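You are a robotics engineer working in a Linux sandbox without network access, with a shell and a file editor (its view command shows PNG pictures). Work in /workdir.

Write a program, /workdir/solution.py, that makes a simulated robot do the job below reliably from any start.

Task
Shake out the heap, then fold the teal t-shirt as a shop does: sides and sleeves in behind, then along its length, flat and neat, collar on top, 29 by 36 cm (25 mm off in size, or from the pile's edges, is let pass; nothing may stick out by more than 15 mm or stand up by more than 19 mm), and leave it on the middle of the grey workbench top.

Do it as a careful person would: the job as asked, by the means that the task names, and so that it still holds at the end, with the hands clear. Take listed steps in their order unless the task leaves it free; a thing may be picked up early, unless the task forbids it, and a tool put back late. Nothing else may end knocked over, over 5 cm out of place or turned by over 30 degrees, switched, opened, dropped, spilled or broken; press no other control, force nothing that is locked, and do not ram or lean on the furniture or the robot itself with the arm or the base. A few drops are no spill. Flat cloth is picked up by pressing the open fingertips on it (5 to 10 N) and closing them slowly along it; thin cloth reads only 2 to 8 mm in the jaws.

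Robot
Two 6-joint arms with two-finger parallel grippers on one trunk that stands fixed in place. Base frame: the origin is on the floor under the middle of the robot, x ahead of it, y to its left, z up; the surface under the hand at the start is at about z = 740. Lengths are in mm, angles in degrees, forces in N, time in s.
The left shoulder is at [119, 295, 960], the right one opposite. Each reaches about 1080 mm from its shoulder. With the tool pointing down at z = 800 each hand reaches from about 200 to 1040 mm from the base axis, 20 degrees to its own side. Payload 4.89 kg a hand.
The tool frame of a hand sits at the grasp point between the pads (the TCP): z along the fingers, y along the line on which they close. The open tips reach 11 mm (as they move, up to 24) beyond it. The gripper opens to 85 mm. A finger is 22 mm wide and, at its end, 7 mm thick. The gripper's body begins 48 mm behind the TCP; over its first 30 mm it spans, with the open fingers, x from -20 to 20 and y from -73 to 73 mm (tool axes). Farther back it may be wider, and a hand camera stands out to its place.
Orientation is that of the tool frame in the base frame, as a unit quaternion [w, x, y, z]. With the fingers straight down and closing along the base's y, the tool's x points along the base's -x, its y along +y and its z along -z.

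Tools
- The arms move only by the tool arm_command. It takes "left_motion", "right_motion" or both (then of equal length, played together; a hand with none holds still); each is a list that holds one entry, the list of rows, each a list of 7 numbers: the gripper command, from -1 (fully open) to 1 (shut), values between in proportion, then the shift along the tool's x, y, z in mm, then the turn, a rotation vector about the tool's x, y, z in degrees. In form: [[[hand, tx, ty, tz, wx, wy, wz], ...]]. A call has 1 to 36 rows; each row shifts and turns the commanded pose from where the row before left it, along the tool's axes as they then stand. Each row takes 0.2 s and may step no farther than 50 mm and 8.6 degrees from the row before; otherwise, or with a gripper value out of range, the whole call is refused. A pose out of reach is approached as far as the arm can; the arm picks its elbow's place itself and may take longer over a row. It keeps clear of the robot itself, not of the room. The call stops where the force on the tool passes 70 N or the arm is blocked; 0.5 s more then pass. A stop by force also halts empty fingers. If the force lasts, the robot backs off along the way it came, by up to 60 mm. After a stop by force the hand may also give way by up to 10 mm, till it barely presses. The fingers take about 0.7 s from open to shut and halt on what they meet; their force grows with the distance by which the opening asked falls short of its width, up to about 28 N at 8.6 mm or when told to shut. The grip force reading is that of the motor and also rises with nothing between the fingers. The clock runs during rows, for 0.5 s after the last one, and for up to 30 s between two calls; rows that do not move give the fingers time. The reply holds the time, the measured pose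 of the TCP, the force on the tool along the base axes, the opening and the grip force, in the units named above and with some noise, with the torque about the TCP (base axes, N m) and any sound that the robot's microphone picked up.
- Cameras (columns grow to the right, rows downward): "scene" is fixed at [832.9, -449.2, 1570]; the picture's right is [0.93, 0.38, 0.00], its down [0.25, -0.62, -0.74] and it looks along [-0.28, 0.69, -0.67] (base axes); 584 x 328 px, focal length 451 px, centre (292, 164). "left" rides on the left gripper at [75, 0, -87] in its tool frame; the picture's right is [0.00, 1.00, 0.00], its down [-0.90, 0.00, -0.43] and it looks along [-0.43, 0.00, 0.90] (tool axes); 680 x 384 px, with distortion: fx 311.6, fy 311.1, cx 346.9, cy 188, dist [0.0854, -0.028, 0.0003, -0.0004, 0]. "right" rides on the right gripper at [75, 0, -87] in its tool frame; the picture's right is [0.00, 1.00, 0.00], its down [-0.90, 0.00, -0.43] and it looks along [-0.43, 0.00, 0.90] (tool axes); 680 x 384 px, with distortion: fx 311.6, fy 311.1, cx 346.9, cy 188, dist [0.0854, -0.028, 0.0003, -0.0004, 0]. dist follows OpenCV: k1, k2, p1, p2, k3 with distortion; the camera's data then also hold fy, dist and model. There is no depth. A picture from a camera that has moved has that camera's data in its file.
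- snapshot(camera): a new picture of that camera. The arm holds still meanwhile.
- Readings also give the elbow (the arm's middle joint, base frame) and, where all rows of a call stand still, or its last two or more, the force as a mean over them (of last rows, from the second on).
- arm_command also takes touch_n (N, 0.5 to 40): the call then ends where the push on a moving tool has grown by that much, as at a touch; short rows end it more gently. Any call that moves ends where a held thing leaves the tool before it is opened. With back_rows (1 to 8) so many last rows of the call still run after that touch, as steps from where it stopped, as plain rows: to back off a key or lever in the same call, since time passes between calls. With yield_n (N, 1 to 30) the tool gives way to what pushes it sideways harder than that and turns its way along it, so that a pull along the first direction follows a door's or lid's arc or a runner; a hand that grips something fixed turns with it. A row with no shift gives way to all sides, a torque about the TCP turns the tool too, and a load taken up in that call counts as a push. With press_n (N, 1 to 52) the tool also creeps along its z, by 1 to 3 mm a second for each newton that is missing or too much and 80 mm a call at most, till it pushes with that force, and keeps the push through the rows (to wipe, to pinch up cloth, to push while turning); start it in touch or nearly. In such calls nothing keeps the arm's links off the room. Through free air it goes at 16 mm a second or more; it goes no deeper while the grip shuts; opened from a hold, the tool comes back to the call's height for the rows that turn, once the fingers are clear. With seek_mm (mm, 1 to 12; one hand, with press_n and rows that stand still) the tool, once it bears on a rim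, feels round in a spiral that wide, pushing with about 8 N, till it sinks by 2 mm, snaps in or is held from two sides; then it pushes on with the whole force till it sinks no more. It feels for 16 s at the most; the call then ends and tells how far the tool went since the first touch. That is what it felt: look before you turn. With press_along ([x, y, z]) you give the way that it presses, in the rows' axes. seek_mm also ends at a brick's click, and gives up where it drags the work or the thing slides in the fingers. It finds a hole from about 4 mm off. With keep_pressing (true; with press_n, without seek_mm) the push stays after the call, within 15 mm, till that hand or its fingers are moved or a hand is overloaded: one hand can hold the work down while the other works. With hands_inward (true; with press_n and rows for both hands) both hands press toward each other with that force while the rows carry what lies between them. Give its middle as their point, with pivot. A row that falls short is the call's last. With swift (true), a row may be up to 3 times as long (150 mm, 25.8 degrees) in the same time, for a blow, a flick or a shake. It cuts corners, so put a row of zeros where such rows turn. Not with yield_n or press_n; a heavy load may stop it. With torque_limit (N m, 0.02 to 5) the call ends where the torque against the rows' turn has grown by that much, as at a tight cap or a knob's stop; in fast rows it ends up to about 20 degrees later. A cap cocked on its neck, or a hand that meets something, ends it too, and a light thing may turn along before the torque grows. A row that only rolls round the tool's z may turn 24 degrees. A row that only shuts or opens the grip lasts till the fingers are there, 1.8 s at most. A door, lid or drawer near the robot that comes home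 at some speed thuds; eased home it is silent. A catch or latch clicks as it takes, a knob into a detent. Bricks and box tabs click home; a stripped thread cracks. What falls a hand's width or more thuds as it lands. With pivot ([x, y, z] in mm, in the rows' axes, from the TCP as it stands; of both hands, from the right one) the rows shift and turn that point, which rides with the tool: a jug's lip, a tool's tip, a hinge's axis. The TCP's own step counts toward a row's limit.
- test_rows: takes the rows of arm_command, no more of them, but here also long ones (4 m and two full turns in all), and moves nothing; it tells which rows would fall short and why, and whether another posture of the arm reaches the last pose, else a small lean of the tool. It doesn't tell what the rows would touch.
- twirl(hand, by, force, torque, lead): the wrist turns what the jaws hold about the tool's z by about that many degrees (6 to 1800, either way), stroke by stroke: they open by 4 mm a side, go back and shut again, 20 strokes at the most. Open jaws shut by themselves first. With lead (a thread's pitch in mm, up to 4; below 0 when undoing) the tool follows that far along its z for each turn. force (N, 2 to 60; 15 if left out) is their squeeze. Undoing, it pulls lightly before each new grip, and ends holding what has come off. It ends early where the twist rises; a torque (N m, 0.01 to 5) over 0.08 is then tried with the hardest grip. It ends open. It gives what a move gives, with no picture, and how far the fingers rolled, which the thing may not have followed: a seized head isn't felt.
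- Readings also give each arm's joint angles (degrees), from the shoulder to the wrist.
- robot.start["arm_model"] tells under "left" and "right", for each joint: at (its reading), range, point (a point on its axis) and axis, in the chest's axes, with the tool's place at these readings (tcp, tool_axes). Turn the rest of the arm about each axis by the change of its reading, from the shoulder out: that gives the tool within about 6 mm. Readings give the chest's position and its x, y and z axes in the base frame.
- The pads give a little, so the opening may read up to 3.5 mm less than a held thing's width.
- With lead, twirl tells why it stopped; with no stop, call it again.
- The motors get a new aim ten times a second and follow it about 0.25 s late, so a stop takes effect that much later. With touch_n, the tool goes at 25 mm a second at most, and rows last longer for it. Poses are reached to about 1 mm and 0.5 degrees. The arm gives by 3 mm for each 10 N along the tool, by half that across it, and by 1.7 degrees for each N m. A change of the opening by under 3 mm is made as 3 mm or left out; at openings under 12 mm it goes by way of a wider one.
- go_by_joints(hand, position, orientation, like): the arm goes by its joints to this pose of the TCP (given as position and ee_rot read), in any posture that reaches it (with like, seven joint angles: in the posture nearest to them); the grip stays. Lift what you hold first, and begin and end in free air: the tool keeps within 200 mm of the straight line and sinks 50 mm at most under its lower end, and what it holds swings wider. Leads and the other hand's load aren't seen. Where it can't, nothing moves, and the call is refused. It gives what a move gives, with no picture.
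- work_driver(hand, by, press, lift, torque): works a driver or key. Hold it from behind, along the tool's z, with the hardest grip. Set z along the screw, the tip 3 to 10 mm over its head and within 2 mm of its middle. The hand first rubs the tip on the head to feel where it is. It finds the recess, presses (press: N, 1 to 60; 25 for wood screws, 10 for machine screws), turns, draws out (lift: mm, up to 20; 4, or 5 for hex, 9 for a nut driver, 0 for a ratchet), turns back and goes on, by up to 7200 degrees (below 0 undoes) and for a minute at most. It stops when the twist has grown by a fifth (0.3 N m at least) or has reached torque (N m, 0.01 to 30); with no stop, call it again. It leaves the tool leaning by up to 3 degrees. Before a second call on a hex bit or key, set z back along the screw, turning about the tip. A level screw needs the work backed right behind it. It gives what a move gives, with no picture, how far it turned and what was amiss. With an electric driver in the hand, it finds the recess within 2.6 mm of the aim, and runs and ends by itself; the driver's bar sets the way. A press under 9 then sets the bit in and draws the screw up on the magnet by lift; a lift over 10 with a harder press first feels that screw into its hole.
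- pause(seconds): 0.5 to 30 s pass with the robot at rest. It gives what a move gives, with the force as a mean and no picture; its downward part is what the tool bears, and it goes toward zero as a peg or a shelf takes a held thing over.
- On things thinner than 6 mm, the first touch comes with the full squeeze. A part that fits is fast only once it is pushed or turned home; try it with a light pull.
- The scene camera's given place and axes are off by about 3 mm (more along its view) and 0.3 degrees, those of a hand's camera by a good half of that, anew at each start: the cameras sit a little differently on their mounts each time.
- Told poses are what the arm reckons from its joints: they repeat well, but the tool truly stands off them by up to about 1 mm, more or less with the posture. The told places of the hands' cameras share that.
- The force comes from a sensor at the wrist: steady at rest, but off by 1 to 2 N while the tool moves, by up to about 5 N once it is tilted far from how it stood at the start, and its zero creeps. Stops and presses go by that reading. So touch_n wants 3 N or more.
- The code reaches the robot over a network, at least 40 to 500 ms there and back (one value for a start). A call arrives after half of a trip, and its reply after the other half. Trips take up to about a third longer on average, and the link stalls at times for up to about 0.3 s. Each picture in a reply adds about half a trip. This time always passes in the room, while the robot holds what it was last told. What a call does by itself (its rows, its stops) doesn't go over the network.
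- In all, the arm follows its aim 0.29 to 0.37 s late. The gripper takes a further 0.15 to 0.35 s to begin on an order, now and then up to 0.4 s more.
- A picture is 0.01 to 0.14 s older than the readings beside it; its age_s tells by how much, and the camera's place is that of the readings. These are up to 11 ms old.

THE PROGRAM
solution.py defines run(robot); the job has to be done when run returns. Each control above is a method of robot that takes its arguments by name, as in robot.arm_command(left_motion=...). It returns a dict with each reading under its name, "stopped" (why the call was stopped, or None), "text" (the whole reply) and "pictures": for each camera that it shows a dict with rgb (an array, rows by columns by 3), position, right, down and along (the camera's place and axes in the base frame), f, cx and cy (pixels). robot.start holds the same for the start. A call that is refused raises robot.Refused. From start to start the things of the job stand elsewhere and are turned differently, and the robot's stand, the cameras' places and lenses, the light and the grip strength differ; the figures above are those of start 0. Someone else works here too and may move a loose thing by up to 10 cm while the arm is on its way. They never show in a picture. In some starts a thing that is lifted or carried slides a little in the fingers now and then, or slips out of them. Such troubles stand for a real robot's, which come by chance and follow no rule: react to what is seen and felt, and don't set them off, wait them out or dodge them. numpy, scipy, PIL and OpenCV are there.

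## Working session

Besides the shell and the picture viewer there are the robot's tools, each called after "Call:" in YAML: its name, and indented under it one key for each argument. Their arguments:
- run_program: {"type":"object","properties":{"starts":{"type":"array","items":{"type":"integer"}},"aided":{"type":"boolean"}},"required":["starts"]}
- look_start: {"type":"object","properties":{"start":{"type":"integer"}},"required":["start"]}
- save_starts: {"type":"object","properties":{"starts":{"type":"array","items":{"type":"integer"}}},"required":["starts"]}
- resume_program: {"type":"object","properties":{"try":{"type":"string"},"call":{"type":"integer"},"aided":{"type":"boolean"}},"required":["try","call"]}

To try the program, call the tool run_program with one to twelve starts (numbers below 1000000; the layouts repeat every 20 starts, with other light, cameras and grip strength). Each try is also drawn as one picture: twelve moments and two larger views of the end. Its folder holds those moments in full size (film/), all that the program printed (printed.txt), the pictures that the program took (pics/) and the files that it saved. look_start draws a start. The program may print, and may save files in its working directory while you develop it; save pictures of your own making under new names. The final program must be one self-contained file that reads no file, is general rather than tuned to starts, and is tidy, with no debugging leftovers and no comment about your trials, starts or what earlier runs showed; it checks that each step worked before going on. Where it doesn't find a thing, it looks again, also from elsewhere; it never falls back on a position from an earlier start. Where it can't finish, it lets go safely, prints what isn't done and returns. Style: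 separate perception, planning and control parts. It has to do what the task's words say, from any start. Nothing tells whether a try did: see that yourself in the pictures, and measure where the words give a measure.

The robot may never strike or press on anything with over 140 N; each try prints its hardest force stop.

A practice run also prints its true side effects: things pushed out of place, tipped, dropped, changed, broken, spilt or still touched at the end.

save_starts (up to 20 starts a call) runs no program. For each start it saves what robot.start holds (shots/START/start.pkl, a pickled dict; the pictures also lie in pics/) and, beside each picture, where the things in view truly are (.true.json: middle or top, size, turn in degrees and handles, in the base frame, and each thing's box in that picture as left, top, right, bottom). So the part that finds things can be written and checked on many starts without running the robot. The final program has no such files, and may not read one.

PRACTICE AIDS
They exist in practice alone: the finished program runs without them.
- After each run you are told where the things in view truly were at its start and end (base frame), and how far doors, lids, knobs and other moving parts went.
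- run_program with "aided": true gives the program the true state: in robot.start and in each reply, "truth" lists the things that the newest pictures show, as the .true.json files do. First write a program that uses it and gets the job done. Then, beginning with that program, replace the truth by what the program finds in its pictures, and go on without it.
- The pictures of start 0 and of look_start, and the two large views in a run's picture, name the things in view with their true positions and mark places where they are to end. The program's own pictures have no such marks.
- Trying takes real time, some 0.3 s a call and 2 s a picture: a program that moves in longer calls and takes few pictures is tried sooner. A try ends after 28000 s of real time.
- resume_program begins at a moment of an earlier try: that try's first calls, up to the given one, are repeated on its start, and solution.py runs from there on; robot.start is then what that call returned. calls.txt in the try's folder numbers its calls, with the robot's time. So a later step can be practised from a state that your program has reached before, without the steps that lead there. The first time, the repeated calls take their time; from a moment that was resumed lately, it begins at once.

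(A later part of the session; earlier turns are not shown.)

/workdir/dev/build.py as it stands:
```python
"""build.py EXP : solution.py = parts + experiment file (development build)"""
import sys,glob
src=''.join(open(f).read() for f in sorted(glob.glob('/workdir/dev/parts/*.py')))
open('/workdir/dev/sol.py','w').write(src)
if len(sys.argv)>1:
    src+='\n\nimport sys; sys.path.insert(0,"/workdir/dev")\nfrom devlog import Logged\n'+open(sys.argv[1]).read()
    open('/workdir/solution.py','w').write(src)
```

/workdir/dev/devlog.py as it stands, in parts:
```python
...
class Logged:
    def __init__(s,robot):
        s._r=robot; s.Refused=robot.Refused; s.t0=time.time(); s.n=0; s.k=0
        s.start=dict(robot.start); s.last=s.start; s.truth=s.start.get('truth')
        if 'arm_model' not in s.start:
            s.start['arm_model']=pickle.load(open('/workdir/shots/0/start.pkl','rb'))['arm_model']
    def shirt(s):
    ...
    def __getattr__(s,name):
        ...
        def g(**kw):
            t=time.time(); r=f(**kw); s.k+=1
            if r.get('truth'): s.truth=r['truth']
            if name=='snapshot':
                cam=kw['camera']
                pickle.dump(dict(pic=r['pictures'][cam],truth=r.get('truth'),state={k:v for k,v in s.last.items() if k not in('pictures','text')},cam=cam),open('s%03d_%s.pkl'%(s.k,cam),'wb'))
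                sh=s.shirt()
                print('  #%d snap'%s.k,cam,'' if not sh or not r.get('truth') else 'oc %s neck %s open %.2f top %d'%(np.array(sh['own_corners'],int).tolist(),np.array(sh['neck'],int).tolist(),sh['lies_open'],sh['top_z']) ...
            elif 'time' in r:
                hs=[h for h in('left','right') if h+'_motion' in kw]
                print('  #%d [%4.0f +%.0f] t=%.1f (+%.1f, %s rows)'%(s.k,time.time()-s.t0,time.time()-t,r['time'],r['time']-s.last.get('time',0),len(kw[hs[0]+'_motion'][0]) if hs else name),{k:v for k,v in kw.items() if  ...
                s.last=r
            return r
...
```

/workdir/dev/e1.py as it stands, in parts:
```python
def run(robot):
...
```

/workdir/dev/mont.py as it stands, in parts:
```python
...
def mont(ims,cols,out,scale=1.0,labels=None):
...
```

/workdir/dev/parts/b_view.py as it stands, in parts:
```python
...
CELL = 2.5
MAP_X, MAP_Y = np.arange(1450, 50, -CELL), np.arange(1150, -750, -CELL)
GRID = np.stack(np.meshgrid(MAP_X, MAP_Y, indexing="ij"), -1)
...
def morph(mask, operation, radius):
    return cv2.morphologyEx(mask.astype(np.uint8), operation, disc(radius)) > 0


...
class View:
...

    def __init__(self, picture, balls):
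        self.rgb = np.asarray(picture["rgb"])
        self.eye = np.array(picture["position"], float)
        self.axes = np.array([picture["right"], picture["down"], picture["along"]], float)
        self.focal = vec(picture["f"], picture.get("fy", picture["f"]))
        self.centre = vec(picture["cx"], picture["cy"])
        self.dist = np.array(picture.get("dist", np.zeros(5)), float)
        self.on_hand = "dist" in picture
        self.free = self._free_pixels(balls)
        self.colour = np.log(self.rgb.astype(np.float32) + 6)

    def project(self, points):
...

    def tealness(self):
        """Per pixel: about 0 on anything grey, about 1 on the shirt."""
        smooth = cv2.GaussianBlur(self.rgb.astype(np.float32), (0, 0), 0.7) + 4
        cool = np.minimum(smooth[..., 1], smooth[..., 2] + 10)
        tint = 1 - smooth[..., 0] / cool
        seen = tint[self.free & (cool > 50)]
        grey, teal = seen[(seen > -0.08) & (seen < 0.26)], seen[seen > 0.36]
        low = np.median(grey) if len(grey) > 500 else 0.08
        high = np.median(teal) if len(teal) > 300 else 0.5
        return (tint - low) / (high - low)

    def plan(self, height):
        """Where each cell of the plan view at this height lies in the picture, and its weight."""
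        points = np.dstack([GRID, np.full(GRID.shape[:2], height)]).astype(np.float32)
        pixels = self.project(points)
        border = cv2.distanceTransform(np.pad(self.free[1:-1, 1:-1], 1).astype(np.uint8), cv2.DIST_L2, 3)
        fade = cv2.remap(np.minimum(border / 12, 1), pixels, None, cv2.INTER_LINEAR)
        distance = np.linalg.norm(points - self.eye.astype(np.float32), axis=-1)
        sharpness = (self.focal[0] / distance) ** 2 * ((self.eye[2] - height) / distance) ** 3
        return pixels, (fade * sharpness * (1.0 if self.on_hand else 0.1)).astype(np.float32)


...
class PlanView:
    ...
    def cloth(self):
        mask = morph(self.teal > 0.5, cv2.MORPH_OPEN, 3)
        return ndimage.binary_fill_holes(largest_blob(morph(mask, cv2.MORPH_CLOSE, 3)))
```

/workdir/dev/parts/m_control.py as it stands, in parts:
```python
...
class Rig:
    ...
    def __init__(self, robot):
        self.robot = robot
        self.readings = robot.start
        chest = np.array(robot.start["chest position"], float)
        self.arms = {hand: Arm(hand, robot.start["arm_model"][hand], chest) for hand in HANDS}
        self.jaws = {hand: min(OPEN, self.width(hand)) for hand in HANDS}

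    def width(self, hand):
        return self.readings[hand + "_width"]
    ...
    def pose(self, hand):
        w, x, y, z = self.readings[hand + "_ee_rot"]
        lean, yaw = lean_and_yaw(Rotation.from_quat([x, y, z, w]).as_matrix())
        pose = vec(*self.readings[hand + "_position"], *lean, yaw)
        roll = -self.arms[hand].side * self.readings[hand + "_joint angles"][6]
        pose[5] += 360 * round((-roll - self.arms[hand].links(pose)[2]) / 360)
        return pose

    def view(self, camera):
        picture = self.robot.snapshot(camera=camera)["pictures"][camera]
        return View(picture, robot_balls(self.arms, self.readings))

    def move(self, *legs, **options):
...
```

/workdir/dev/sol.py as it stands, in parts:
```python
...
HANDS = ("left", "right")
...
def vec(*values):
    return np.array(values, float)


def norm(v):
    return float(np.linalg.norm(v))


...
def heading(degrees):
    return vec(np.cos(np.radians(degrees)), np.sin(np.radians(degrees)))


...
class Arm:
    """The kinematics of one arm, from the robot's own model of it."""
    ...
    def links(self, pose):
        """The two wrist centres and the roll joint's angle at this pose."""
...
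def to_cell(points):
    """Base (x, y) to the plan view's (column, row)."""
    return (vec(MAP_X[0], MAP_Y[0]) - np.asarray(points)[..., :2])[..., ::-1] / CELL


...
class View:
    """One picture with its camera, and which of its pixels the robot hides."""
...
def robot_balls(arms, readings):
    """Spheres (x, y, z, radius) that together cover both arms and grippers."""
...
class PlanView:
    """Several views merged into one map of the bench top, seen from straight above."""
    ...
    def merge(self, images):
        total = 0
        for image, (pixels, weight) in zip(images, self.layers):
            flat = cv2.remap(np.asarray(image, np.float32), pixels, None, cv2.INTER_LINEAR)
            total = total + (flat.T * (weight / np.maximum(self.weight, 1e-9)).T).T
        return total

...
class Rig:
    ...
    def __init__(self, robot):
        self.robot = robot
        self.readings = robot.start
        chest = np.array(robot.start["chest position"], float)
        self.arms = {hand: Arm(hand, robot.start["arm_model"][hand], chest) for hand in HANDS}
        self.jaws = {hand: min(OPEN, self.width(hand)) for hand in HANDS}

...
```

View /tmp/m.png

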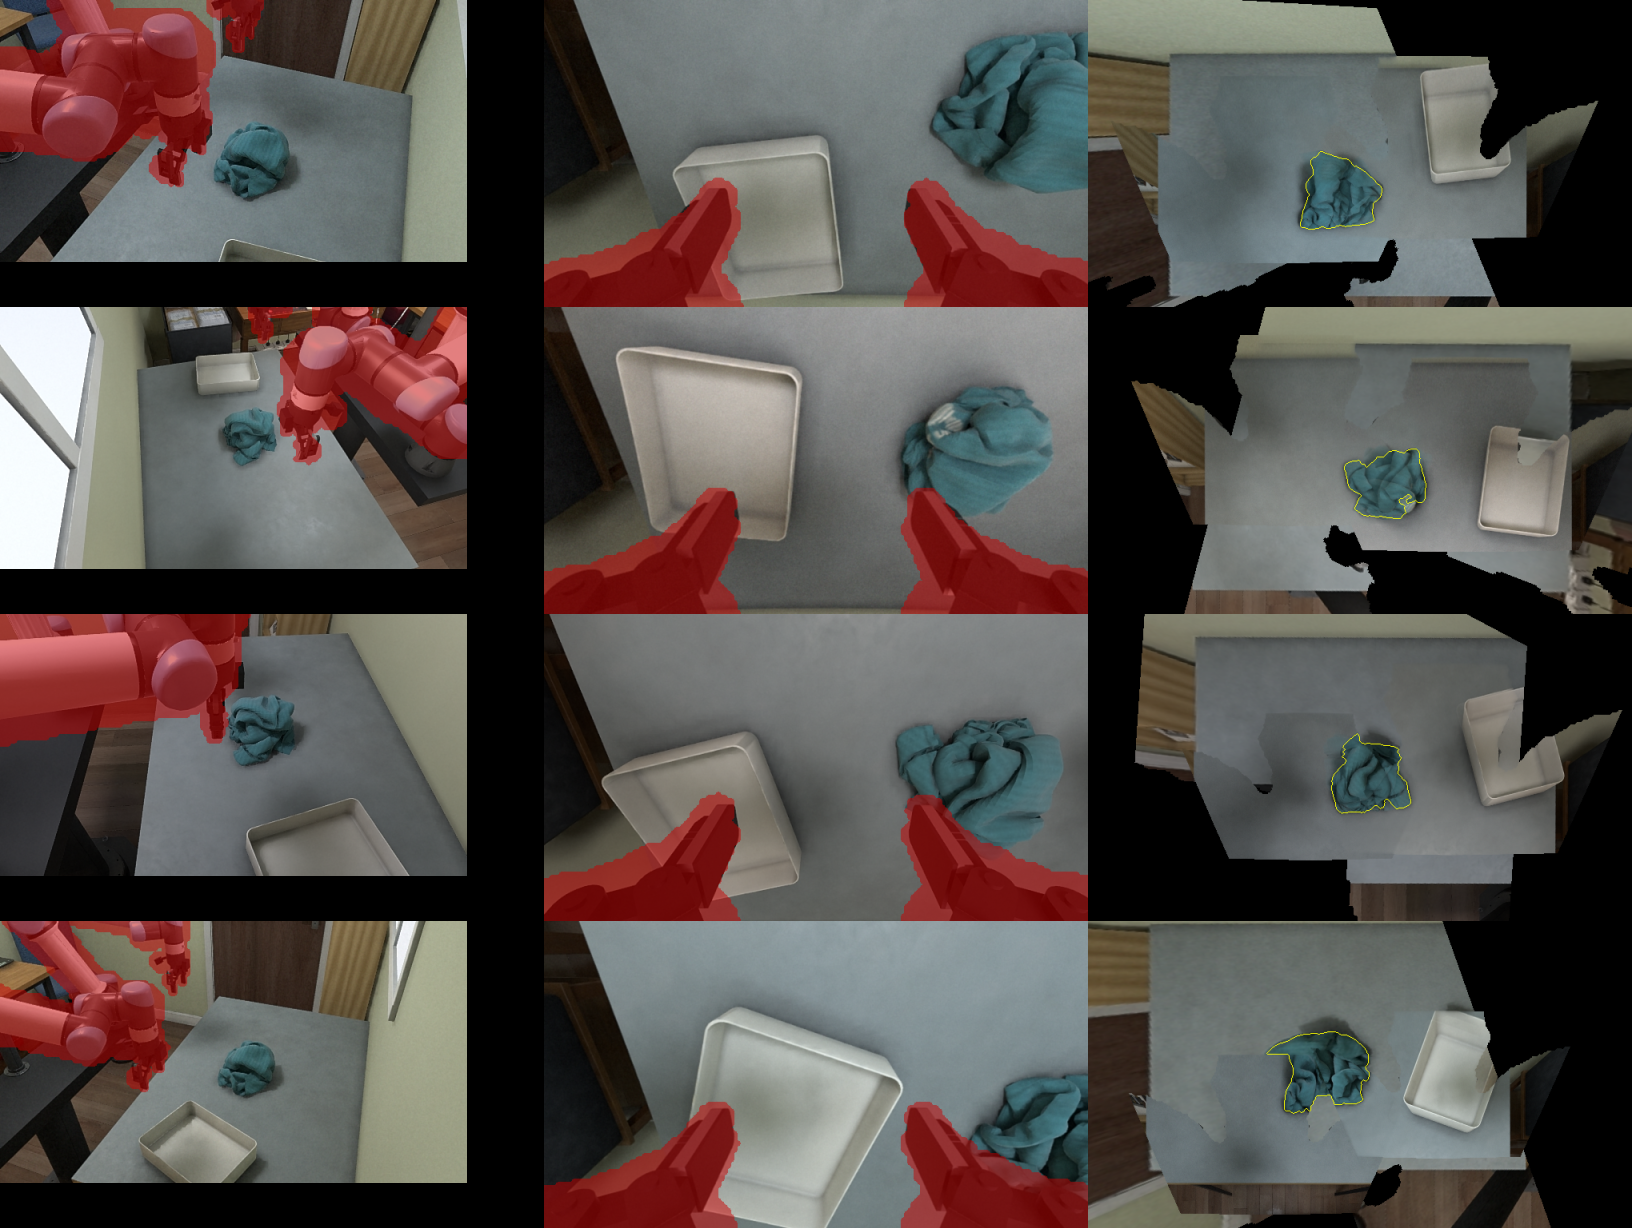

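Call:
run_program:
  starts: [0,1,2,3,4,5,7,8,12,13,14,15]

```text
start 0: the program ran to its end; ended at 5 s after 4 calls; force stops 0; side effects: none; picture: runs/005_start0/film.png
truly, at the start (base frame, mm): teal t-shirt middle [592.0, 276.0, 786.0], its own corners (two of the hem, then the upper outer ends) [[494.0, 319.0, 742.0], [525.0, 300.0, 741.0], [495.0, 237.0, 770.0], [496.0, 250.0, 744.0]], the middle of its top edge [650.0, 255.0, 819.0], 12% lying open; washing basket middle [801.0, -118.0, 775.0], turned -173.0 degrees
truly, at the end (base frame, mm): teal t-shirt middle [592.0, 276.0, 786.0], its own corners (two of the hem, then the upper outer ends) [[494.0, 319.0, 742.0], [525.0, 300.0, 741.0], [495.0, 237.0, 770.0], [496.0, 250.0, 744.0]], the middle of its top edge [650.0, 255.0, 819.0], 12% lying open
1798361739.6001706
heap [593.51123596 267.72682584]
{'left': array([ 4.68521429e+02,  5.97726826e+02,  1.28611714e+03,  3.32651660e+01,
       -3.22698915e-15,  1.80000000e+02]), 'right': array([ 4.68521429e+02,  1.97726826e+02,  1.28611714e+03,  3.32651660e+01,
       -3.22698915e-15,  1.80000000e+02])}
  #1 [   3 +3] t=3.0 (+3.0, 10 rows) {'swift': True} L [468, 597, 1286] F[0.4, 0.1, 0.4] w85.3 g0 R [468, 198, 1286] F[0.5, 0.0, -0.4] w85.3 g0 
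  #2 snap left 
  #3 snap right 
  #4 snap scene 
1798361746.5103917

start 1: the program ran to its end; ended at 3 s after 4 calls; force stops 0; side effects: none; picture: runs/005_start1/film.png
truly, at the start (base frame, mm): teal t-shirt middle [589.0, 285.0, 781.0], its own corners (two of the hem, then the upper outer ends) [[494.0, 272.0, 749.0], [597.0, 307.0, 741.0], [503.0, 178.0, 748.0], [514.0, 349.0, 741.0]], the middle of its top edge [695.0, 250.0, 744.0], 12% lying open; washing basket middle [735.0, -160.0, 775.0], turned 178.0 degrees
truly, at the end (base frame, mm): teal t-shirt middle [589.0, 285.0, 781.0], its own corners (two of the hem, then the upper outer ends) [[494.0, 272.0, 749.0], [597.0, 307.0, 741.0], [503.0, 178.0, 748.0], [514.0, 349.0, 741.0]], the middle of its top edge [695.0, 250.0, 744.0], 12% lying open
1798361729.8267417
heap [585.1017399  268.71534945]
{'left': array([ 4.60111933e+02,  5.98715349e+02,  1.28611714e+03,  3.32651660e+01,
       -3.22698915e-15,  1.80000000e+02]), 'right': array([ 4.60111933e+02,  1.98715349e+02,  1.28611714e+03,  3.32651660e+01,
       -3.22698915e-15,  1.80000000e+02])}
  #1 [   3 +3] t=2.9 (+2.9, 10 rows) {'swift': True} L [460, 599, 1286] F[0.0, -0.3, 0.6] w85.2 g0 R [460, 199, 1286] F[-2.9, 1.0, 0.9] w85.2 g0 
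  #2 snap left 
  #3 snap right 
  #4 snap scene 
1798361736.345442

start 2: the program ran to its end; ended at 4 s after 4 calls; force stops 0; side effects: none; picture: runs/005_start2/film.png
truly, at the start (base frame, mm): teal t-shirt middle [651.0, 105.0, 781.0], its own corners (two of the hem, then the upper outer ends) [[746.0, 117.0, 749.0], [643.0, 83.0, 741.0], [738.0, 212.0, 748.0], [726.0, 40.0, 741.0]], the middle of its top edge [545.0, 139.0, 744.0], 12% lying open; washing basket middle [647.0, -302.0, 775.0], turned 173.0 degrees
truly, at the end (base frame, mm): teal t-shirt middle [651.0, 105.0, 781.0], its own corners (two of the hem, then the upper outer ends) [[746.0, 117.0, 749.0], [643.0, 83.0, 741.0], [738.0, 212.0, 748.0], [726.0, 40.0, 741.0]], the middle of its top edge [545.0, 139.0, 744.0], 12% lying open
1798361672.135277
heap [649.3887502 115.7505071]
{'left': array([ 5.24398943e+02,  4.45750507e+02,  1.28611714e+03,  3.32651660e+01,
       -3.22698915e-15,  1.80000000e+02]), 'right': array([ 5.24398943e+02,  4.57505071e+01,  1.28611714e+03,  3.32651660e+01,
       -3.22698915e-15,  1.80000000e+02])}
  #1 [   3 +3] t=3.1 (+3.1, 10 rows) {'swift': True} L [524, 446, 1286] F[-0.3, -1.4, -1.6] w85.3 g0 R [524, 46, 1286] F[-1.9, 0.4, 0.7] w85.3 g0 
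  #2 snap left 
  #3 snap right 
  #4 snap scene 
1798361679.9732597

start 3: the program ran to its end; ended at 3 s after 4 calls; force stops 0; side effects: none; picture: runs/005_start3/film.png
truly, at the start (base frame, mm): teal t-shirt middle [749.0, 213.0, 786.0], its own corners (two of the hem, then the upper outer ends) [[847.0, 171.0, 742.0], [815.0, 189.0, 741.0], [845.0, 253.0, 770.0], [844.0, 239.0, 744.0]], the middle of its top edge [691.0, 235.0, 819.0], 12% lying open; washing basket middle [716.0, -173.0, 775.0], turned 154.0 degrees
truly, at the end (base frame, mm): teal t-shirt middle [749.0, 213.0, 786.0], its own corners (two of the hem, then the upper outer ends) [[847.0, 171.0, 742.0], [815.0, 189.0, 741.0], [845.0, 253.0, 770.0], [844.0, 239.0, 744.0]], the middle of its top edge [691.0, 235.0, 819.0], 12% lying open
1798361728.215833
heap [746.3699957  212.40385995]
{'left': array([ 6.21380189e+02,  5.42403860e+02,  1.28611714e+03,  3.32651660e+01,
       -3.22698915e-15,  1.80000000e+02]), 'right': array([ 6.21380189e+02,  1.42403860e+02,  1.28611714e+03,  3.32651660e+01,
       -3.22698915e-15,  1.80000000e+02])}
  #1 [   3 +2] t=3.0 (+3.0, 10 rows) {'swift': True} L [621, 543, 1286] F[1.8, 1.5, -1.3] w85.2 g0 R [621, 143, 1285] F[-0.9, 0.2, 0.9] w85.2 g0 
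  #2 snap left 
  #3 snap right 
  #4 snap scene 
1798361734.0962145

start 4: the program ran to its end; ended at 5 s after 4 calls; force stops 0; side effects: none; picture: runs/005_start4/film.png
truly, at the start (base frame, mm): teal t-shirt middle [792.0, 276.0, 786.0], its own corners (two of the hem, then the upper outer ends) [[694.0, 318.0, 742.0], [725.0, 300.0, 741.0], [695.0, 237.0, 770.0], [696.0, 250.0, 744.0]], the middle of its top edge [850.0, 255.0, 819.0], 12% lying open; washing basket middle [851.0, -168.0, 775.0], turned -159.0 degrees
truly, at the end (base frame, mm): teal t-shirt middle [792.0, 276.0, 786.0], its own corners (two of the hem, then the upper outer ends) [[694.0, 318.0, 742.0], [725.0, 300.0, 741.0], [695.0, 237.0, 770.0], [696.0, 250.0, 744.0]], the middle of its top edge [850.0, 255.0, 819.0], 12% lying open
1798361682.367702
heap [778.57754454 273.92383649]
{'left': array([ 6.53587738e+02,  6.03923836e+02,  1.28611714e+03,  3.32651660e+01,
       -3.22698915e-15,  1.80000000e+02]), 'right': array([ 649.88138977,  185.0613419 , 1282.08229934,   32.91067992,
          7.8628189 ,  195.31852849])}
  #1 [   3 +2] t=3.1 (+3.1, 10 rows) {'swift': True} L [653, 604, 1286] F[-1.2, -0.4, -1.5] w85.1 g0 R [650, 185, 1282] F[-1.3, 0.3, 0.3] w85.1 g0 
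  #2 snap left 
  #3 snap right 
  #4 snap scene 
1798361689.4686086

start 5: the program ran to its end; ended at 3 s after 4 calls; force stops 0; side effects: none; picture: runs/005_start5/film.png
truly, at the start (base frame, mm): teal t-shirt middle [751.0, 105.0, 781.0], its own corners (two of the hem, then the upper outer ends) [[846.0, 117.0, 749.0], [743.0, 82.0, 741.0], [838.0, 212.0, 748.0], [826.0, 40.0, 741.0]], the middle of its top edge [645.0, 139.0, 744.0], 12% lying open
truly, at the end (base frame, mm): teal t-shirt middle [751.0, 105.0, 781.0], its own corners (two of the hem, then the upper outer ends) [[846.0, 117.0, 749.0], [743.0, 82.0, 741.0], [838.0, 212.0, 748.0], [826.0, 40.0, 741.0]], the middle of its top edge [645.0, 139.0, 744.0], 12% lying open
1798361671.0635688
heap [748.23352392 116.85111345]
{'left': array([ 6.23243717e+02,  4.46851113e+02,  1.28611714e+03,  3.32651660e+01,
       -3.22698915e-15,  1.80000000e+02]), 'right': array([ 6.23243717e+02,  4.68511135e+01,  1.28611714e+03,  3.32651660e+01,
       -3.22698915e-15,  1.80000000e+02])}
  #1 [   3 +3] t=3.0 (+3.0, 10 rows) {'swift': True} L [622, 448, 1286] F[-1.2, -1.0, 0.7] w85.2 g0 R [623, 47, 1287] F[1.6, 0.1, 0.4] w85.2 g0 
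  #2 snap left 
  #3 snap right 
  #4 snap scene 
1798361677.684994

start 7: the program ran to its end; ended at 4 s after 4 calls; force stops 0; side effects: none; picture: runs/005_start7/film.png
truly, at the start (base frame, mm): teal t-shirt middle [689.0, 185.0, 781.0], its own corners (two of the hem, then the upper outer ends) [[594.0, 172.0, 749.0], [697.0, 207.0, 741.0], [603.0, 78.0, 748.0], [614.0, 249.0, 741.0]], the middle of its top edge [795.0, 150.0, 744.0], 12% lying open; washing basket middle [781.0, -268.0, 775.0], turned -165.0 degrees
truly, at the end (base frame, mm): teal t-shirt middle [689.0, 185.0, 781.0], its own corners (two of the hem, then the upper outer ends) [[594.0, 172.0, 749.0], [697.0, 207.0, 741.0], [603.0, 78.0, 748.0], [614.0, 249.0, 741.0]], the middle of its top edge [795.0, 150.0, 744.0], 12% lying open
1798361720.561182
heap [687.66825879 172.90888696]
{'left': array([ 5.62678452e+02,  5.02908887e+02,  1.28611714e+03,  3.32651660e+01,
       -3.22698915e-15,  1.80000000e+02]), 'right': array([ 5.62678452e+02,  1.02908887e+02,  1.28611714e+03,  3.32651660e+01,
       -3.22698915e-15,  1.80000000e+02])}
  #1 [   2 +2] t=3.0 (+3.0, 10 rows) {'swift': True} L [561, 502, 1287] F[1.6, 0.2, -0.6] w85.2 g0 R [563, 103, 1285] F[-1.0, -0.6, 0.1] w85.2 g0 
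  #2 snap left 
  #3 snap right 
  #4 snap scene 
1798361727.7356036

start 8: the program ran to its end; ended at 3 s after 4 calls; force stops 0; side effects: none; picture: runs/005_start8/film.png
truly, at the start (base frame, mm): teal t-shirt middle [792.0, 276.0, 786.0], its own corners (two of the hem, then the upper outer ends) [[694.0, 318.0, 742.0], [725.0, 300.0, 741.0], [695.0, 237.0, 770.0], [696.0, 250.0, 744.0]], the middle of its top edge [850.0, 255.0, 819.0], 12% lying open
truly, at the end (base frame, mm): teal t-shirt middle [792.0, 276.0, 786.0], its own corners (two of the hem, then the upper outer ends) [[694.0, 318.0, 742.0], [725.0, 300.0, 741.0], [695.0, 237.0, 770.0], [696.0, 250.0, 744.0]], the middle of its top edge [850.0, 255.0, 819.0], 12% lying open
1798361727.5242827
heap [779.35132825 283.48172015]
{'left': array([ 6.54361521e+02,  6.13481720e+02,  1.28611714e+03,  3.32651660e+01,
       -3.22698915e-15,  1.80000000e+02]), 'right': array([ 650.71208301,  194.57881883, 1282.14503739,   32.90404164,
          7.86628846,  195.31671011])}
  #1 [   3 +2] t=3.0 (+3.0, 10 rows) {'swift': True} L [654, 613, 1286] F[0.5, -0.9, -0.5] w85.1 g0 R [650, 195, 1280] F[0.2, 0.3, -0.4] w85.1 g0 
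  #2 snap left 
  #3 snap right 
  #4 snap scene 
1798361733.6098714

start 12: the program ran to its end; ended at 4 s after 4 calls; force stops 0; side effects: none; picture: runs/005_start12/film.png
truly, at the start (base frame, mm): teal t-shirt middle [749.0, 313.0, 786.0], its own corners (two of the hem, then the upper outer ends) [[847.0, 271.0, 742.0], [815.0, 289.0, 741.0], [845.0, 353.0, 770.0], [844.0, 339.0, 744.0]], the middle of its top edge [691.0, 335.0, 819.0], 12% lying open; washing basket middle [758.0, -111.0, 775.0], turned 176.0 degrees
truly, at the end (base frame, mm): teal t-shirt middle [749.0, 313.0, 786.0], its own corners (two of the hem, then the upper outer ends) [[847.0, 271.0, 742.0], [815.0, 289.0, 741.0], [845.0, 353.0, 770.0], [844.0, 339.0, 744.0]], the middle of its top edge [691.0, 335.0, 819.0], 12% lying open
1798361677.025339
heap [743.96969287 308.65072385]
{'left': array([ 6.18979886e+02,  6.38650724e+02,  1.28611714e+03,  3.32651660e+01,
       -3.22698915e-15,  1.80000000e+02]), 'right': array([ 616.21022791,  219.39260574, 1282.23409751,   32.81393216,
          7.89672315,  195.29758862])}
  #1 [   3 +3] t=3.0 (+3.0, 10 rows) {'swift': True} L [618, 639, 1287] F[0.6, 1.6, 1.6] w85.2 g0 R [616, 220, 1282] F[0.8, -0.4, 0.8] w85.2 g0 
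  #2 snap left 
  #3 snap right 
  #4 snap scene 
1798361683.9169533

start 13: the program ran to its end; ended at 4 s after 4 calls; force stops 0; side effects: none; picture: runs/005_start13/film.png
truly, at the start (base frame, mm): teal t-shirt middle [792.0, 176.0, 786.0], its own corners (two of the hem, then the upper outer ends) [[693.0, 218.0, 742.0], [725.0, 200.0, 741.0], [695.0, 137.0, 770.0], [696.0, 150.0, 744.0]], the middle of its top edge [850.0, 155.0, 819.0], 12% lying open; washing basket middle [757.0, -261.0, 775.0], turned 180.0 degrees
truly, at the end (base frame, mm): teal t-shirt middle [792.0, 176.0, 786.0], its own corners (two of the hem, then the upper outer ends) [[693.0, 218.0, 742.0], [725.0, 200.0, 741.0], [695.0, 137.0, 770.0], [696.0, 150.0, 744.0]], the middle of its top edge [850.0, 155.0, 819.0], 12% lying open
1798361740.259732
heap [779.00790101 170.05553071]
{'left': array([ 6.54018094e+02,  5.00055531e+02,  1.28611714e+03,  3.32651660e+01,
       -3.22698915e-15,  1.80000000e+02]), 'right': array([ 6.54018094e+02,  1.00055531e+02,  1.28611714e+03,  3.32651660e+01,
       -3.22698915e-15,  1.80000000e+02])}
  #1 [   3 +3] t=3.0 (+3.0, 10 rows) {'swift': True} L [654, 500, 1286] F[-0.2, -0.4, -0.7] w85.1 g0 R [654, 100, 1286] F[-0.9, 0.7, -0.7] w85.1 g0 
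  #2 snap left 
  #3 snap right 
  #4 snap scene 
1798361746.3511286

start 14: the program ran to its end; ended at 4 s after 4 calls; force stops 0; side effects: none; picture: runs/005_start14/film.png
truly, at the start (base frame, mm): teal t-shirt middle [741.0, 326.0, 786.0], its own corners (two of the hem, then the upper outer ends) [[643.0, 369.0, 742.0], [675.0, 350.0, 741.0], [645.0, 287.0, 770.0], [646.0, 300.0, 744.0]], the middle of its top edge [800.0, 305.0, 819.0], 12% lying open; washing basket middle [722.0, -97.0, 775.0], turned 160.0 degrees
truly, at the end (base frame, mm): teal t-shirt middle [741.0, 326.0, 786.0], its own corners (two of the hem, then the upper outer ends) [[643.0, 369.0, 742.0], [675.0, 350.0, 741.0], [645.0, 287.0, 770.0], [646.0, 300.0, 744.0]], the middle of its top edge [800.0, 305.0, 819.0], 12% lying open
1798361683.9112103
heap [737.32169735 314.26450156]
{'left': array([ 6.12331891e+02,  6.44264502e+02,  1.28611714e+03,  3.32651660e+01,
       -3.22698915e-15,  1.80000000e+02]), 'right': array([ 616.4061597 ,  229.04020377, 1286.67272264,   29.66278684,
         13.10725902,  211.12694348])}
  #1 [   3 +3] t=3.2 (+3.2, 11 rows) {'swift': True} L [612, 645, 1286] F[-0.4, -0.6, -0.7] w85.1 g0 R [616, 229, 1286] F[1.3, -1.1, -0.9] w85.1 g0 
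  #2 snap left 
  #3 snap right 
  #4 snap scene 
1798361691.9594653

start 15: the program ran to its end; ended at 3 s after 4 calls; force stops 0; side effects: none; picture: runs/005_start15/film.png
truly, at the start (base frame, mm): teal t-shirt middle [792.0, 276.0, 786.0], its own corners (two of the hem, then the upper outer ends) [[694.0, 318.0, 742.0], [725.0, 300.0, 741.0], [695.0, 237.0, 770.0], [696.0, 250.0, 744.0]], the middle of its top edge [850.0, 255.0, 819.0], 12% lying open; washing basket middle [918.0, -127.0, 775.0], turned -177.0 degrees
truly, at the end (base frame, mm): teal t-shirt middle [792.0, 276.0, 786.0], its own corners (two of the hem, then the upper outer ends) [[694.0, 318.0, 742.0], [725.0, 300.0, 741.0], [695.0, 237.0, 770.0], [696.0, 250.0, 744.0]], the middle of its top edge [850.0, 255.0, 819.0], 12% lying open
1798361683.7740712
heap [803.47974928 255.53567985]
{'left': array([ 6.78489942e+02,  5.85535680e+02,  1.28611714e+03,  3.32651660e+01,
       -3.22698915e-15,  1.80000000e+02]), 'right': array([ 674.14419434,  166.98601556, 1282.02962167,   32.97585302,
          7.83557151,  195.3341684 ])}
  #1 [   3 +3] t=2.9 (+2.9, 10 rows) {'swift': True} L [678, 586, 1286] F[0.4, -1.8, 0.9] w85.0 g0 R [674, 167, 1282] F[-1.4, -1.4, -0.7] w85.0 g0 
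  #2 snap left 
  #3 snap right 
  #4 snap scene 
1798361690.1983852
```

```bash
cd /workdir; sed -i "s/print('  #/log('  #/; s/,flush=True)/)/" dev/devlog.py; cat >> dev/devlog.py <<'E'
def log(*a):
    with open('log.txt','a') as f: print(*a,file=f)
E
cat > dev/load.py <<'E'
import sys,pickle,glob,time,os; sys.path.insert(0,'/workdir/dev')
from sol import *; from mont import mont
_s=pickle.load(open('/workdir/shots/0/start.pkl','rb'))
ARMS={h:Arm(h,_s['arm_model'][h],np.array(_s['chest position'])) for h in HANDS}
def load(f):
    d=pickle.load(open(f,'rb')); v=View(d['pic'],robot_balls(ARMS,d['state'])); v.d=d; v.name=os.path.basename(f)[:-4]
    sh=[t for t in (d['truth'] or []) if 'shirt' in t['name']]; v.shirt=sh[0] if sh else None
    return v
def groups(run):
    """snapshots with consecutive call numbers"""
    out=[];last=-9
    for f in sorted(glob.glob(run+'/s[0-9]*.pkl')):
        k=int(os.path.basename(f)[1:4])
        if k!=last+1: out.append([])
        out[-1].append(f); last=k
    return out
def picture(pl): return np.ascontiguousarray(np.clip(pl.merge([v.rgb[...,::-1] for v in pl.views]),0,255).astype(np.uint8))
def poly(im,pts,col,closed=True): cv2.polylines(im,[np.round(to_cell(np.array(pts))*8).astype(np.int32)],closed,col,1,cv2.LINE_AA,3)
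def dot(im,p,col,r=3,txt=None):
    c=tuple(np.round(to_cell(np.array(p,float))).astype(int).tolist()); cv2.circle(im,c,r,col,-1)
    if txt: cv2.putText(im,txt,(c[0]+4,c[1]-4),0,0.45,col,1)
def truth_marks(im,sh):
    if sh:
        for p,t in zip(sh['own_corners']+[sh['neck']],['A','B','S','T','N']): dot(im,p[:2],(0,0,255),2,t)
E
cat > dev/t4.py <<'E'
from load import *
ims=[]
for r in sorted(glob.glob('/workdir/runs/005_*'))[:6]:
    vs=[load(f) for f in groups(r)[0]]
    for v in vs: ims.append(picture(PlanView([v],740)))
mont(ims,6,'/tmp/m.png',0.42)
mont([v.rgb[...,::-1] for v in vs],3,'/tmp/m2.png',1)
E
cd dev; python3 t4.py
```

```text
(no output)
```

View /tmp/m.png

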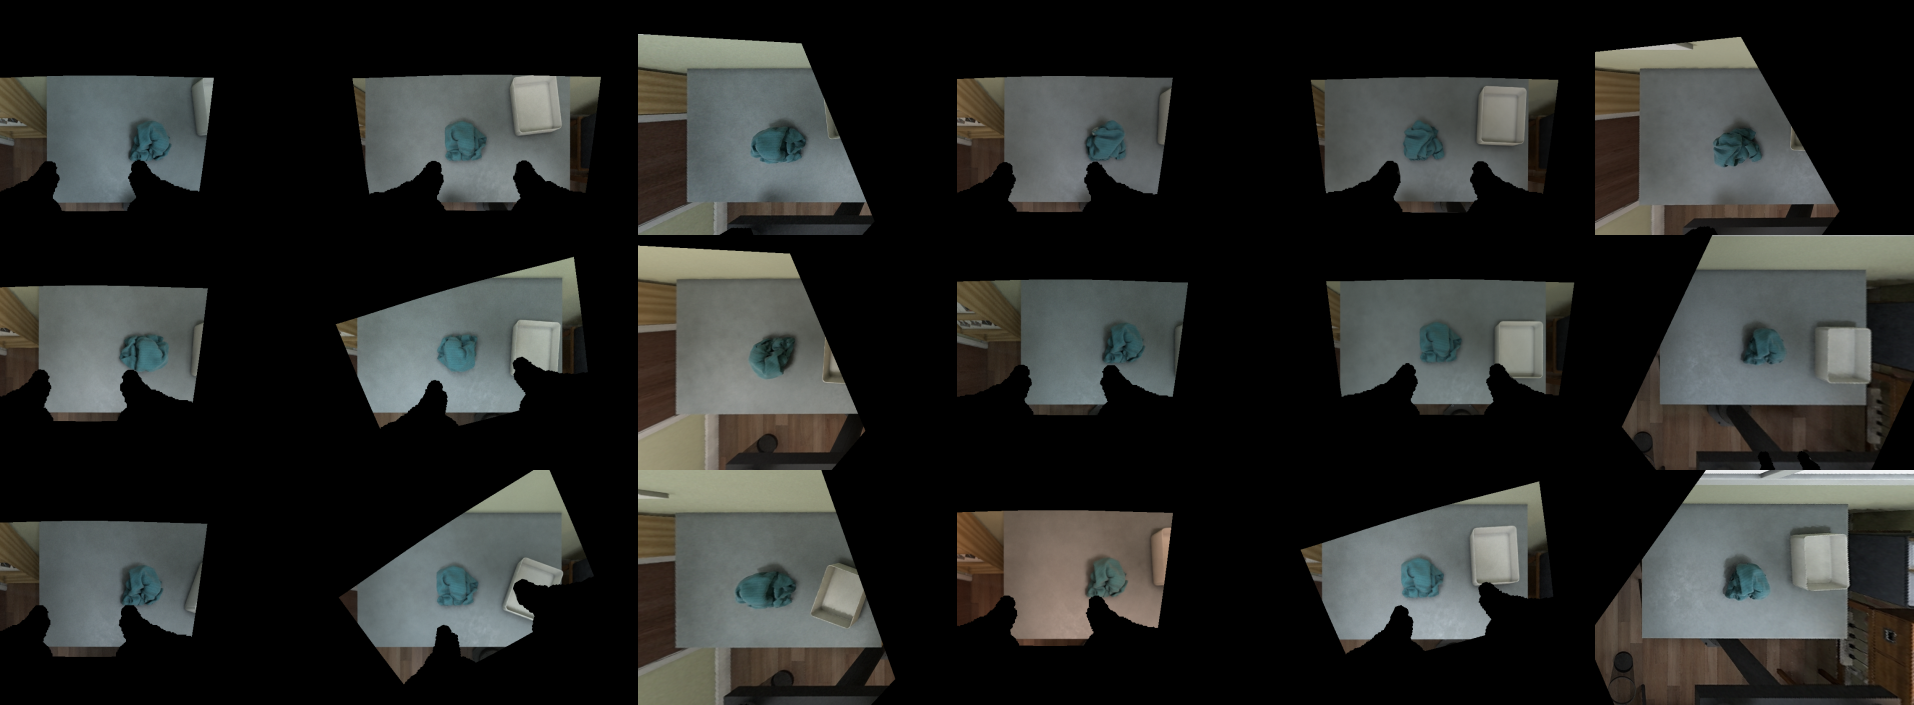

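```bash
cd /workdir; python3 - <<'E'
import re
p='dev/parts/b_view.py'; s=open(p).read()
s=s.replace('''    def __init__(self, picture, balls):
        self.rgb = np.asarray(picture["rgb"])
''','''    def __init__(self, picture, balls, gains=(1.0, 1.0, 1.0)):
        self.rgb = np.asarray(picture["rgb"], np.float32) * np.float32(gains)
''').replace('''        self.colour = np.log(self.rgb.astype(np.float32) + 6)
''','')
a=s.index('    def tealness'); b=s.index('    def plan(')
s=s[:a]+'''    def grey_gains(self, centre, height):
        """The colour gains that make the bench top round this place look grey."""
        spots = GRID[::4, ::4][np.linalg.norm(GRID[::4, ::4] - centre, axis=-1) < 400]
        pixels = np.round(self.project(np.column_stack([spots, np.full(len(spots), height)]))).astype(int)
        pixels = pixels[((pixels >= 0) & (pixels < self.free.shape[::-1])).all(1)]
        pixels = pixels[self.free[pixels[:, 1], pixels[:, 0]]]
        colours = self.rgb[pixels[:, 1], pixels[:, 0]] + 1 if len(pixels) > 100 else self.rgb[self.free] + 1
        return np.median(colours[:, 1:2] / colours, axis=0)

    def tealness(self):
        """Per pixel: about 0 on anything grey, about 1 on the shirt."""
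        smooth = cv2.GaussianBlur(self.rgb, (0, 0), 0.7) + 4
        cool = np.minimum(smooth[..., 1], smooth[..., 2] + 10)
        tint = 1 - smooth[..., 0] / cool
        teal = tint[self.free & (cool > 50) & (tint > 0.28)]
        return tint / (np.median(teal) if len(teal) > 300 else 0.42)

'''+s[b:]
open(p,'w').write(s)
p='dev/parts/m_control.py'; s=open(p).read()
s=s.replace('''for hand in HANDS}

    def width''','''for hand in HANDS}
        self.gains = {}

    def width''').replace('''        return View(picture, robot_balls(self.arms, self.readings))
''','''        return View(picture, robot_balls(self.arms, self.readings), self.gains.get(camera, 1.0))
''').replace('''        roll = -self.arms[hand].side * self.readings[hand + "_joint angles"][6]
        pose[5] += 360 * round((-roll - self.arms[hand].links(pose)[2]) / 360)''','''        roll = self.arms[hand].side * self.readings[hand + "_joint angles"][6]
        pose[5] += 360 * round((roll - self.arms[hand].links(pose)[2]) / 360)''')
open(p,'w').write(s)
p='dev/load.py'; s=open(p).read()
s=s.replace("def load(f):\n    d=pickle.load(open(f,'rb')); v=View(d['pic'],robot_balls(ARMS,d['state']));","""GAINS={}
def gains(run,cam):
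    k=(run.split('start')[-1],cam)
    if k not in GAINS:
        f=sorted(glob.glob(run+'/s[0-9]*%s.pkl'%cam))[0]; d=pickle.load(open(f,'rb'))
        GAINS[k]=d['gains'] if d.get('gains') is not None else View(d['pic'],robot_balls(ARMS,d['state'])).grey_gains(vec(700,250),740)
    return GAINS[k]
def load(f):
    d=pickle.load(open(f,'rb')); v=View(d['pic'],robot_balls(ARMS,d['state']),gains(os.path.dirname(f),d['cam']));""")
open(p,'w').write(s)
E
cat > dev/parts/c_bench.py <<'E'


# =============================================================================
# Perception: the bench and what else stands on it
# =============================================================================

class Bench:
    """The bench top: its edges in the base frame, its height, and the part that is free."""

    def __init__(self, near, far, right, left, top):
        self.near, self.far, self.right, self.left, self.top = near, far, right, left, top
        self.middle = vec(near + far, right + left) / 2
        self.things = np.zeros((0, 2))

    def area(self, margin=0.0):
        return ((GRID[..., 0] > self.near + margin) & (GRID[..., 0] < self.far - margin)
                & (GRID[..., 1] > self.right + margin) & (GRID[..., 1] < self.left - margin))

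    def free_from(self, low=-np.inf, high=np.inf):
        """The y at which the free part of the top begins, for x between these bounds."""
        blocking = self.things[(self.things[:, 0] > low) & (self.things[:, 0] < high)]
        return max(self.right, blocking[:, 1].max(initial=-np.inf))


def colour_steps(plan, axis):
    """How sharply the colour changes along one axis of the plan view; nan where nothing is seen."""
    total, weights = 0, 0
    for view, (pixels, weight) in zip(plan.views, plan.layers):
        flat = cv2.GaussianBlur(cv2.remap(np.log(view.rgb + 8), pixels, None, cv2.INTER_LINEAR), (0, 0), 1.2)
        change = np.roll(flat, 3, axis) - np.roll(flat, -3, axis)
        shade = change.mean(-1, keepdims=True)
        usable = morph(weight > 1e-4, cv2.MORPH_ERODE, 15) * (1.0 if view.on_hand else 0.3)
        total = total + usable * (0.5 * np.abs(shade[..., 0]) + 2 * np.linalg.norm(change - shade, axis=-1))
        weights = weights + usable
    return np.where(weights > 0, total / np.maximum(weights, 1e-6), np.nan)


def find_bench(plan, inside):
    """The bench round this point of it, by the first long straight edge to each side; None if one is unseen."""
    def edge(steps, places, across, band, start, way):
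        lines = steps[:, (across > band[0]) & (across < band[1])]
        enough = np.isfinite(lines).sum(1) > 40
        strength = np.zeros(len(places))
        strength[enough] = np.nanpercentile(lines[enough], 35, axis=1)
        order = np.argsort(way * places)
        order = order[way * (places[order] - start) > 200]
        hits = np.flatnonzero(strength[order] > 0.13)
        if not len(hits):
            return None
        close = order[hits[0]:hits[0] + 8]
        return float(np.average(places[close], weights=np.maximum(strength[close] - strength[close].max() / 2, 0)))

    along_x, along_y = colour_steps(plan, 0), colour_steps(plan, 1).T
    band = (inside[1] - 250, inside[1] + 500)
    near, far = (edge(along_x, MAP_X, MAP_Y, band, inside[0], way) for way in (-1, 1))
    if near is None or far is None:
        return None
    right, left = (edge(along_y, MAP_Y, MAP_X, (near + 20, far - 20), inside[1], way) for way in (-1, 1))
    return None if right is None or left is None else Bench(near, far, right, left, plan.height)


def find_things(views, bench):
    """Outline points of whatever else stands on the bench, to the right of the shirt."""
    plan = PlanView([view for view in views if view.on_hand], bench.top + 35)
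    steps = np.fmax(colour_steps(plan, 0), colour_steps(plan, 1))
    shirt = morph(plan.teal > 0.25, cv2.MORPH_DILATE, 40)
    edges = (np.nan_to_num(steps) > 0.11) & bench.area(45) & ~shirt & (GRID[..., 1] < bench.middle[1] - 100)
    count, labels, stats, _ = cv2.connectedComponentsWithStats(edges.astype(np.uint8))
    long = [i for i in range(1, count) if max(stats[i, 2:4]) * CELL > 110]
    return GRID[np.isin(labels, long)][::5]
E
python3 dev/build.py; cat > dev/t4.py <<'E'
from load import *
import json
ims=[]
for r in sorted(glob.glob('/workdir/runs/005_*')):
    vs=[load(f) for f in groups(r)[0]]; t=time.time()
    pl=PlanView(vs,740); m=pl.cloth(); c=GRID[m].mean(0); b=find_bench(pl,c)
    im=picture(pl); im[m^morph(m,cv2.MORPH_ERODE,2.5)]=(0,255,255)
    if b:
        b.things=find_things(vs,b)
        k=r.split('start')[-1]; tb=[t for cam in('right','scene','left') for t in json.load(open('/workdir/shots/%s/pics/000_%s.true.json'%(k,cam)))['things'] if 'basket' in t['name']][0]
        box=[vec(*tb['centre'][:2])+heading(tb['yaw'])*150*i+heading(tb['yaw']+90)*116*j for i,j in((1,1),(1,-1),(-1,-1),(-1,1))]
        poly(im,box,(255,0,0))
        print(k,np.round([b.near,b.far,b.right,b.left,b.far-b.near,b.left-b.right]),b.middle.round(),'free',round(b.free_from()),round(max(p[1] for p in box)),'basket near',round(min(p[0] for p in box)-b.near),'%.1fs'%(time.time()-t))
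        poly(im,[(b.near,b.right),(b.far,b.right),(b.far,b.left),(b.near,b.left)],(0,0,255))
        for p in b.things: dot(im,p,(0,200,0),0)
    else: print(r,'none')
    ims.append(im[60:520,60:700])
mont(ims,4,'/tmp/m.png',0.7)
E
cd dev; python3 t4.py
```

```text
0 [ 246. 1045. -344.  869.  799. 1213.] [645. 262.] free 52 15 basket near 392 0.6s
1 [ 249. 1045. -350.  864.  796. 1214.] [647. 257.] free 0 -39 basket near 332 0.6s
12 [ 393. 1191. -297.  924.  798. 1221.] [792. 314.] free 58 15 basket near 207 0.5s
13 [ 442. 1245. -461.  768.  804. 1228.] [844. 153.] free -95 -145 basket near 165 0.5s
14 [ 397. 1199. -293.  923.  802. 1216.] [798. 315.] free 92 63 basket near 144 0.5s
15 [ 444. 1251. -351.  872.  807. 1223.] [848. 260.] free 38 -3 basket near 318 0.5s
2 [ 294. 1097. -504.  714.  803. 1218.] [696. 105.] free -132 -169 basket near 190 0.5s
3 [ 398. 1190. -398.  819.  792. 1216.] [794. 210.] free 28 -3 basket near 132 0.5s
4 [ 445. 1238. -345.  874.  793. 1219.] [842. 264.] free 20 -6 basket near 224 0.5s
/workdir/runs/005_start5 none
7 [ 344. 1158. -448.  777.  814. 1225.] [751. 164.] free -88 -117 basket near 262 0.5sTraceback (most recent call last):
  File "/workdir/dev/t4.py", line 10, in <module>
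    k=r.split('start')[-1]; tb=[t for cam in('right','scene','left') for t in json.load(open('/workdir/shots/%s/pics/000_%s.true.json'%(k,cam)))['things'] if 'basket' in t['name']][0]
                               ~~~~~~~~~~~~~~~~~~~~~~~~~~~~~~~~~~~~~~~~~~~~~~~~~~~~~~~~~~~~~~~~~~~~~~~~~~~~~~~~~~~~~~~~~~~~~~~~~~~~~~~~~~~~~~~~~~~~~~~~~~~~~~~~~~~~~~~~~~~~~~~~~~~~~^^^
IndexError: list index out of range
```

View /tmp/m.png

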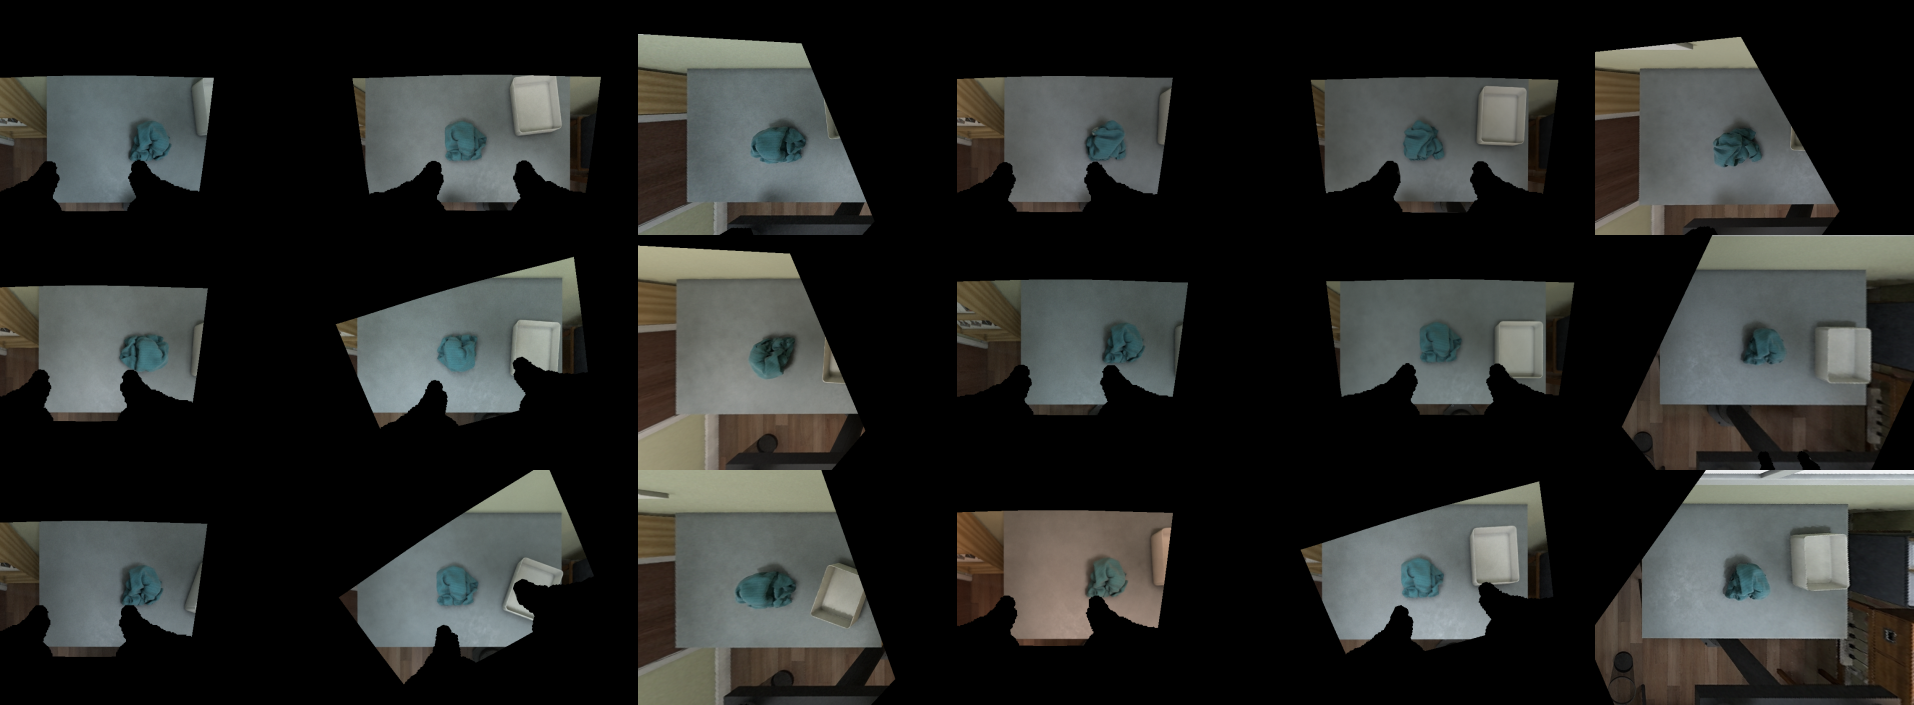

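```bash
cd /workdir/dev; cat > t5.py <<'E'
from load import *
import warnings; warnings.simplefilter('ignore')
for r in sorted(glob.glob('/workdir/runs/005_*')):
    vs=[load(f) for f in groups(r)[0]]
    pl=PlanView(vs,740); m=pl.cloth(); c=GRID[m].mean(0)
    st=colour_steps(pl,0); l=st[:,(MAP_Y>c[1]-250)&(MAP_Y<c[1]+500)]; s=np.nanpercentile(l,35,axis=1); s[np.isfinite(l).sum(1)<40]=0
    far=MAP_X>c[0]+200; k=np.argmax(s*far*(MAP_X<c[0]+520)); near=MAP_X<c[0]-200
    print(r[-3:],'far',MAP_X[k],s[k].round(2),'inside max',s[(MAP_X<MAP_X[k]-50)&(MAP_X>MAP_X[k]-740)].max().round(3),'near',(s*near).max().round(2))
E
python3 t5.py
```

```text
rt0 far 1045.0 0.41 inside max 0.022 near 2.06
rt1 far 1045.0 0.48 inside max 0.017 near 2.13
t12 far 1190.0 0.42 inside max 0.022 near 2.12
t13 far 1245.0 0.46 inside max 0.02 near 0.86
t14 far 1200.0 0.41 inside max 0.021 near 0.72
t15 far 1252.5 0.44 inside max 0.017 near 1.01
rt2 far 1097.5 0.47 inside max 0.021 near 0.81
rt3 far 1190.0 0.44 inside max 0.018 near 2.06
rt4 far 1240.0 0.42 inside max 0.018 near 2.18
rt5 far 1195.0 0.46 inside max 0.018 near 2.0
rt7 far 1157.5 0.38 inside max 0.017 near 2.06
rt8 far 1247.5 0.43 inside max 0.016 near 0.97
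```

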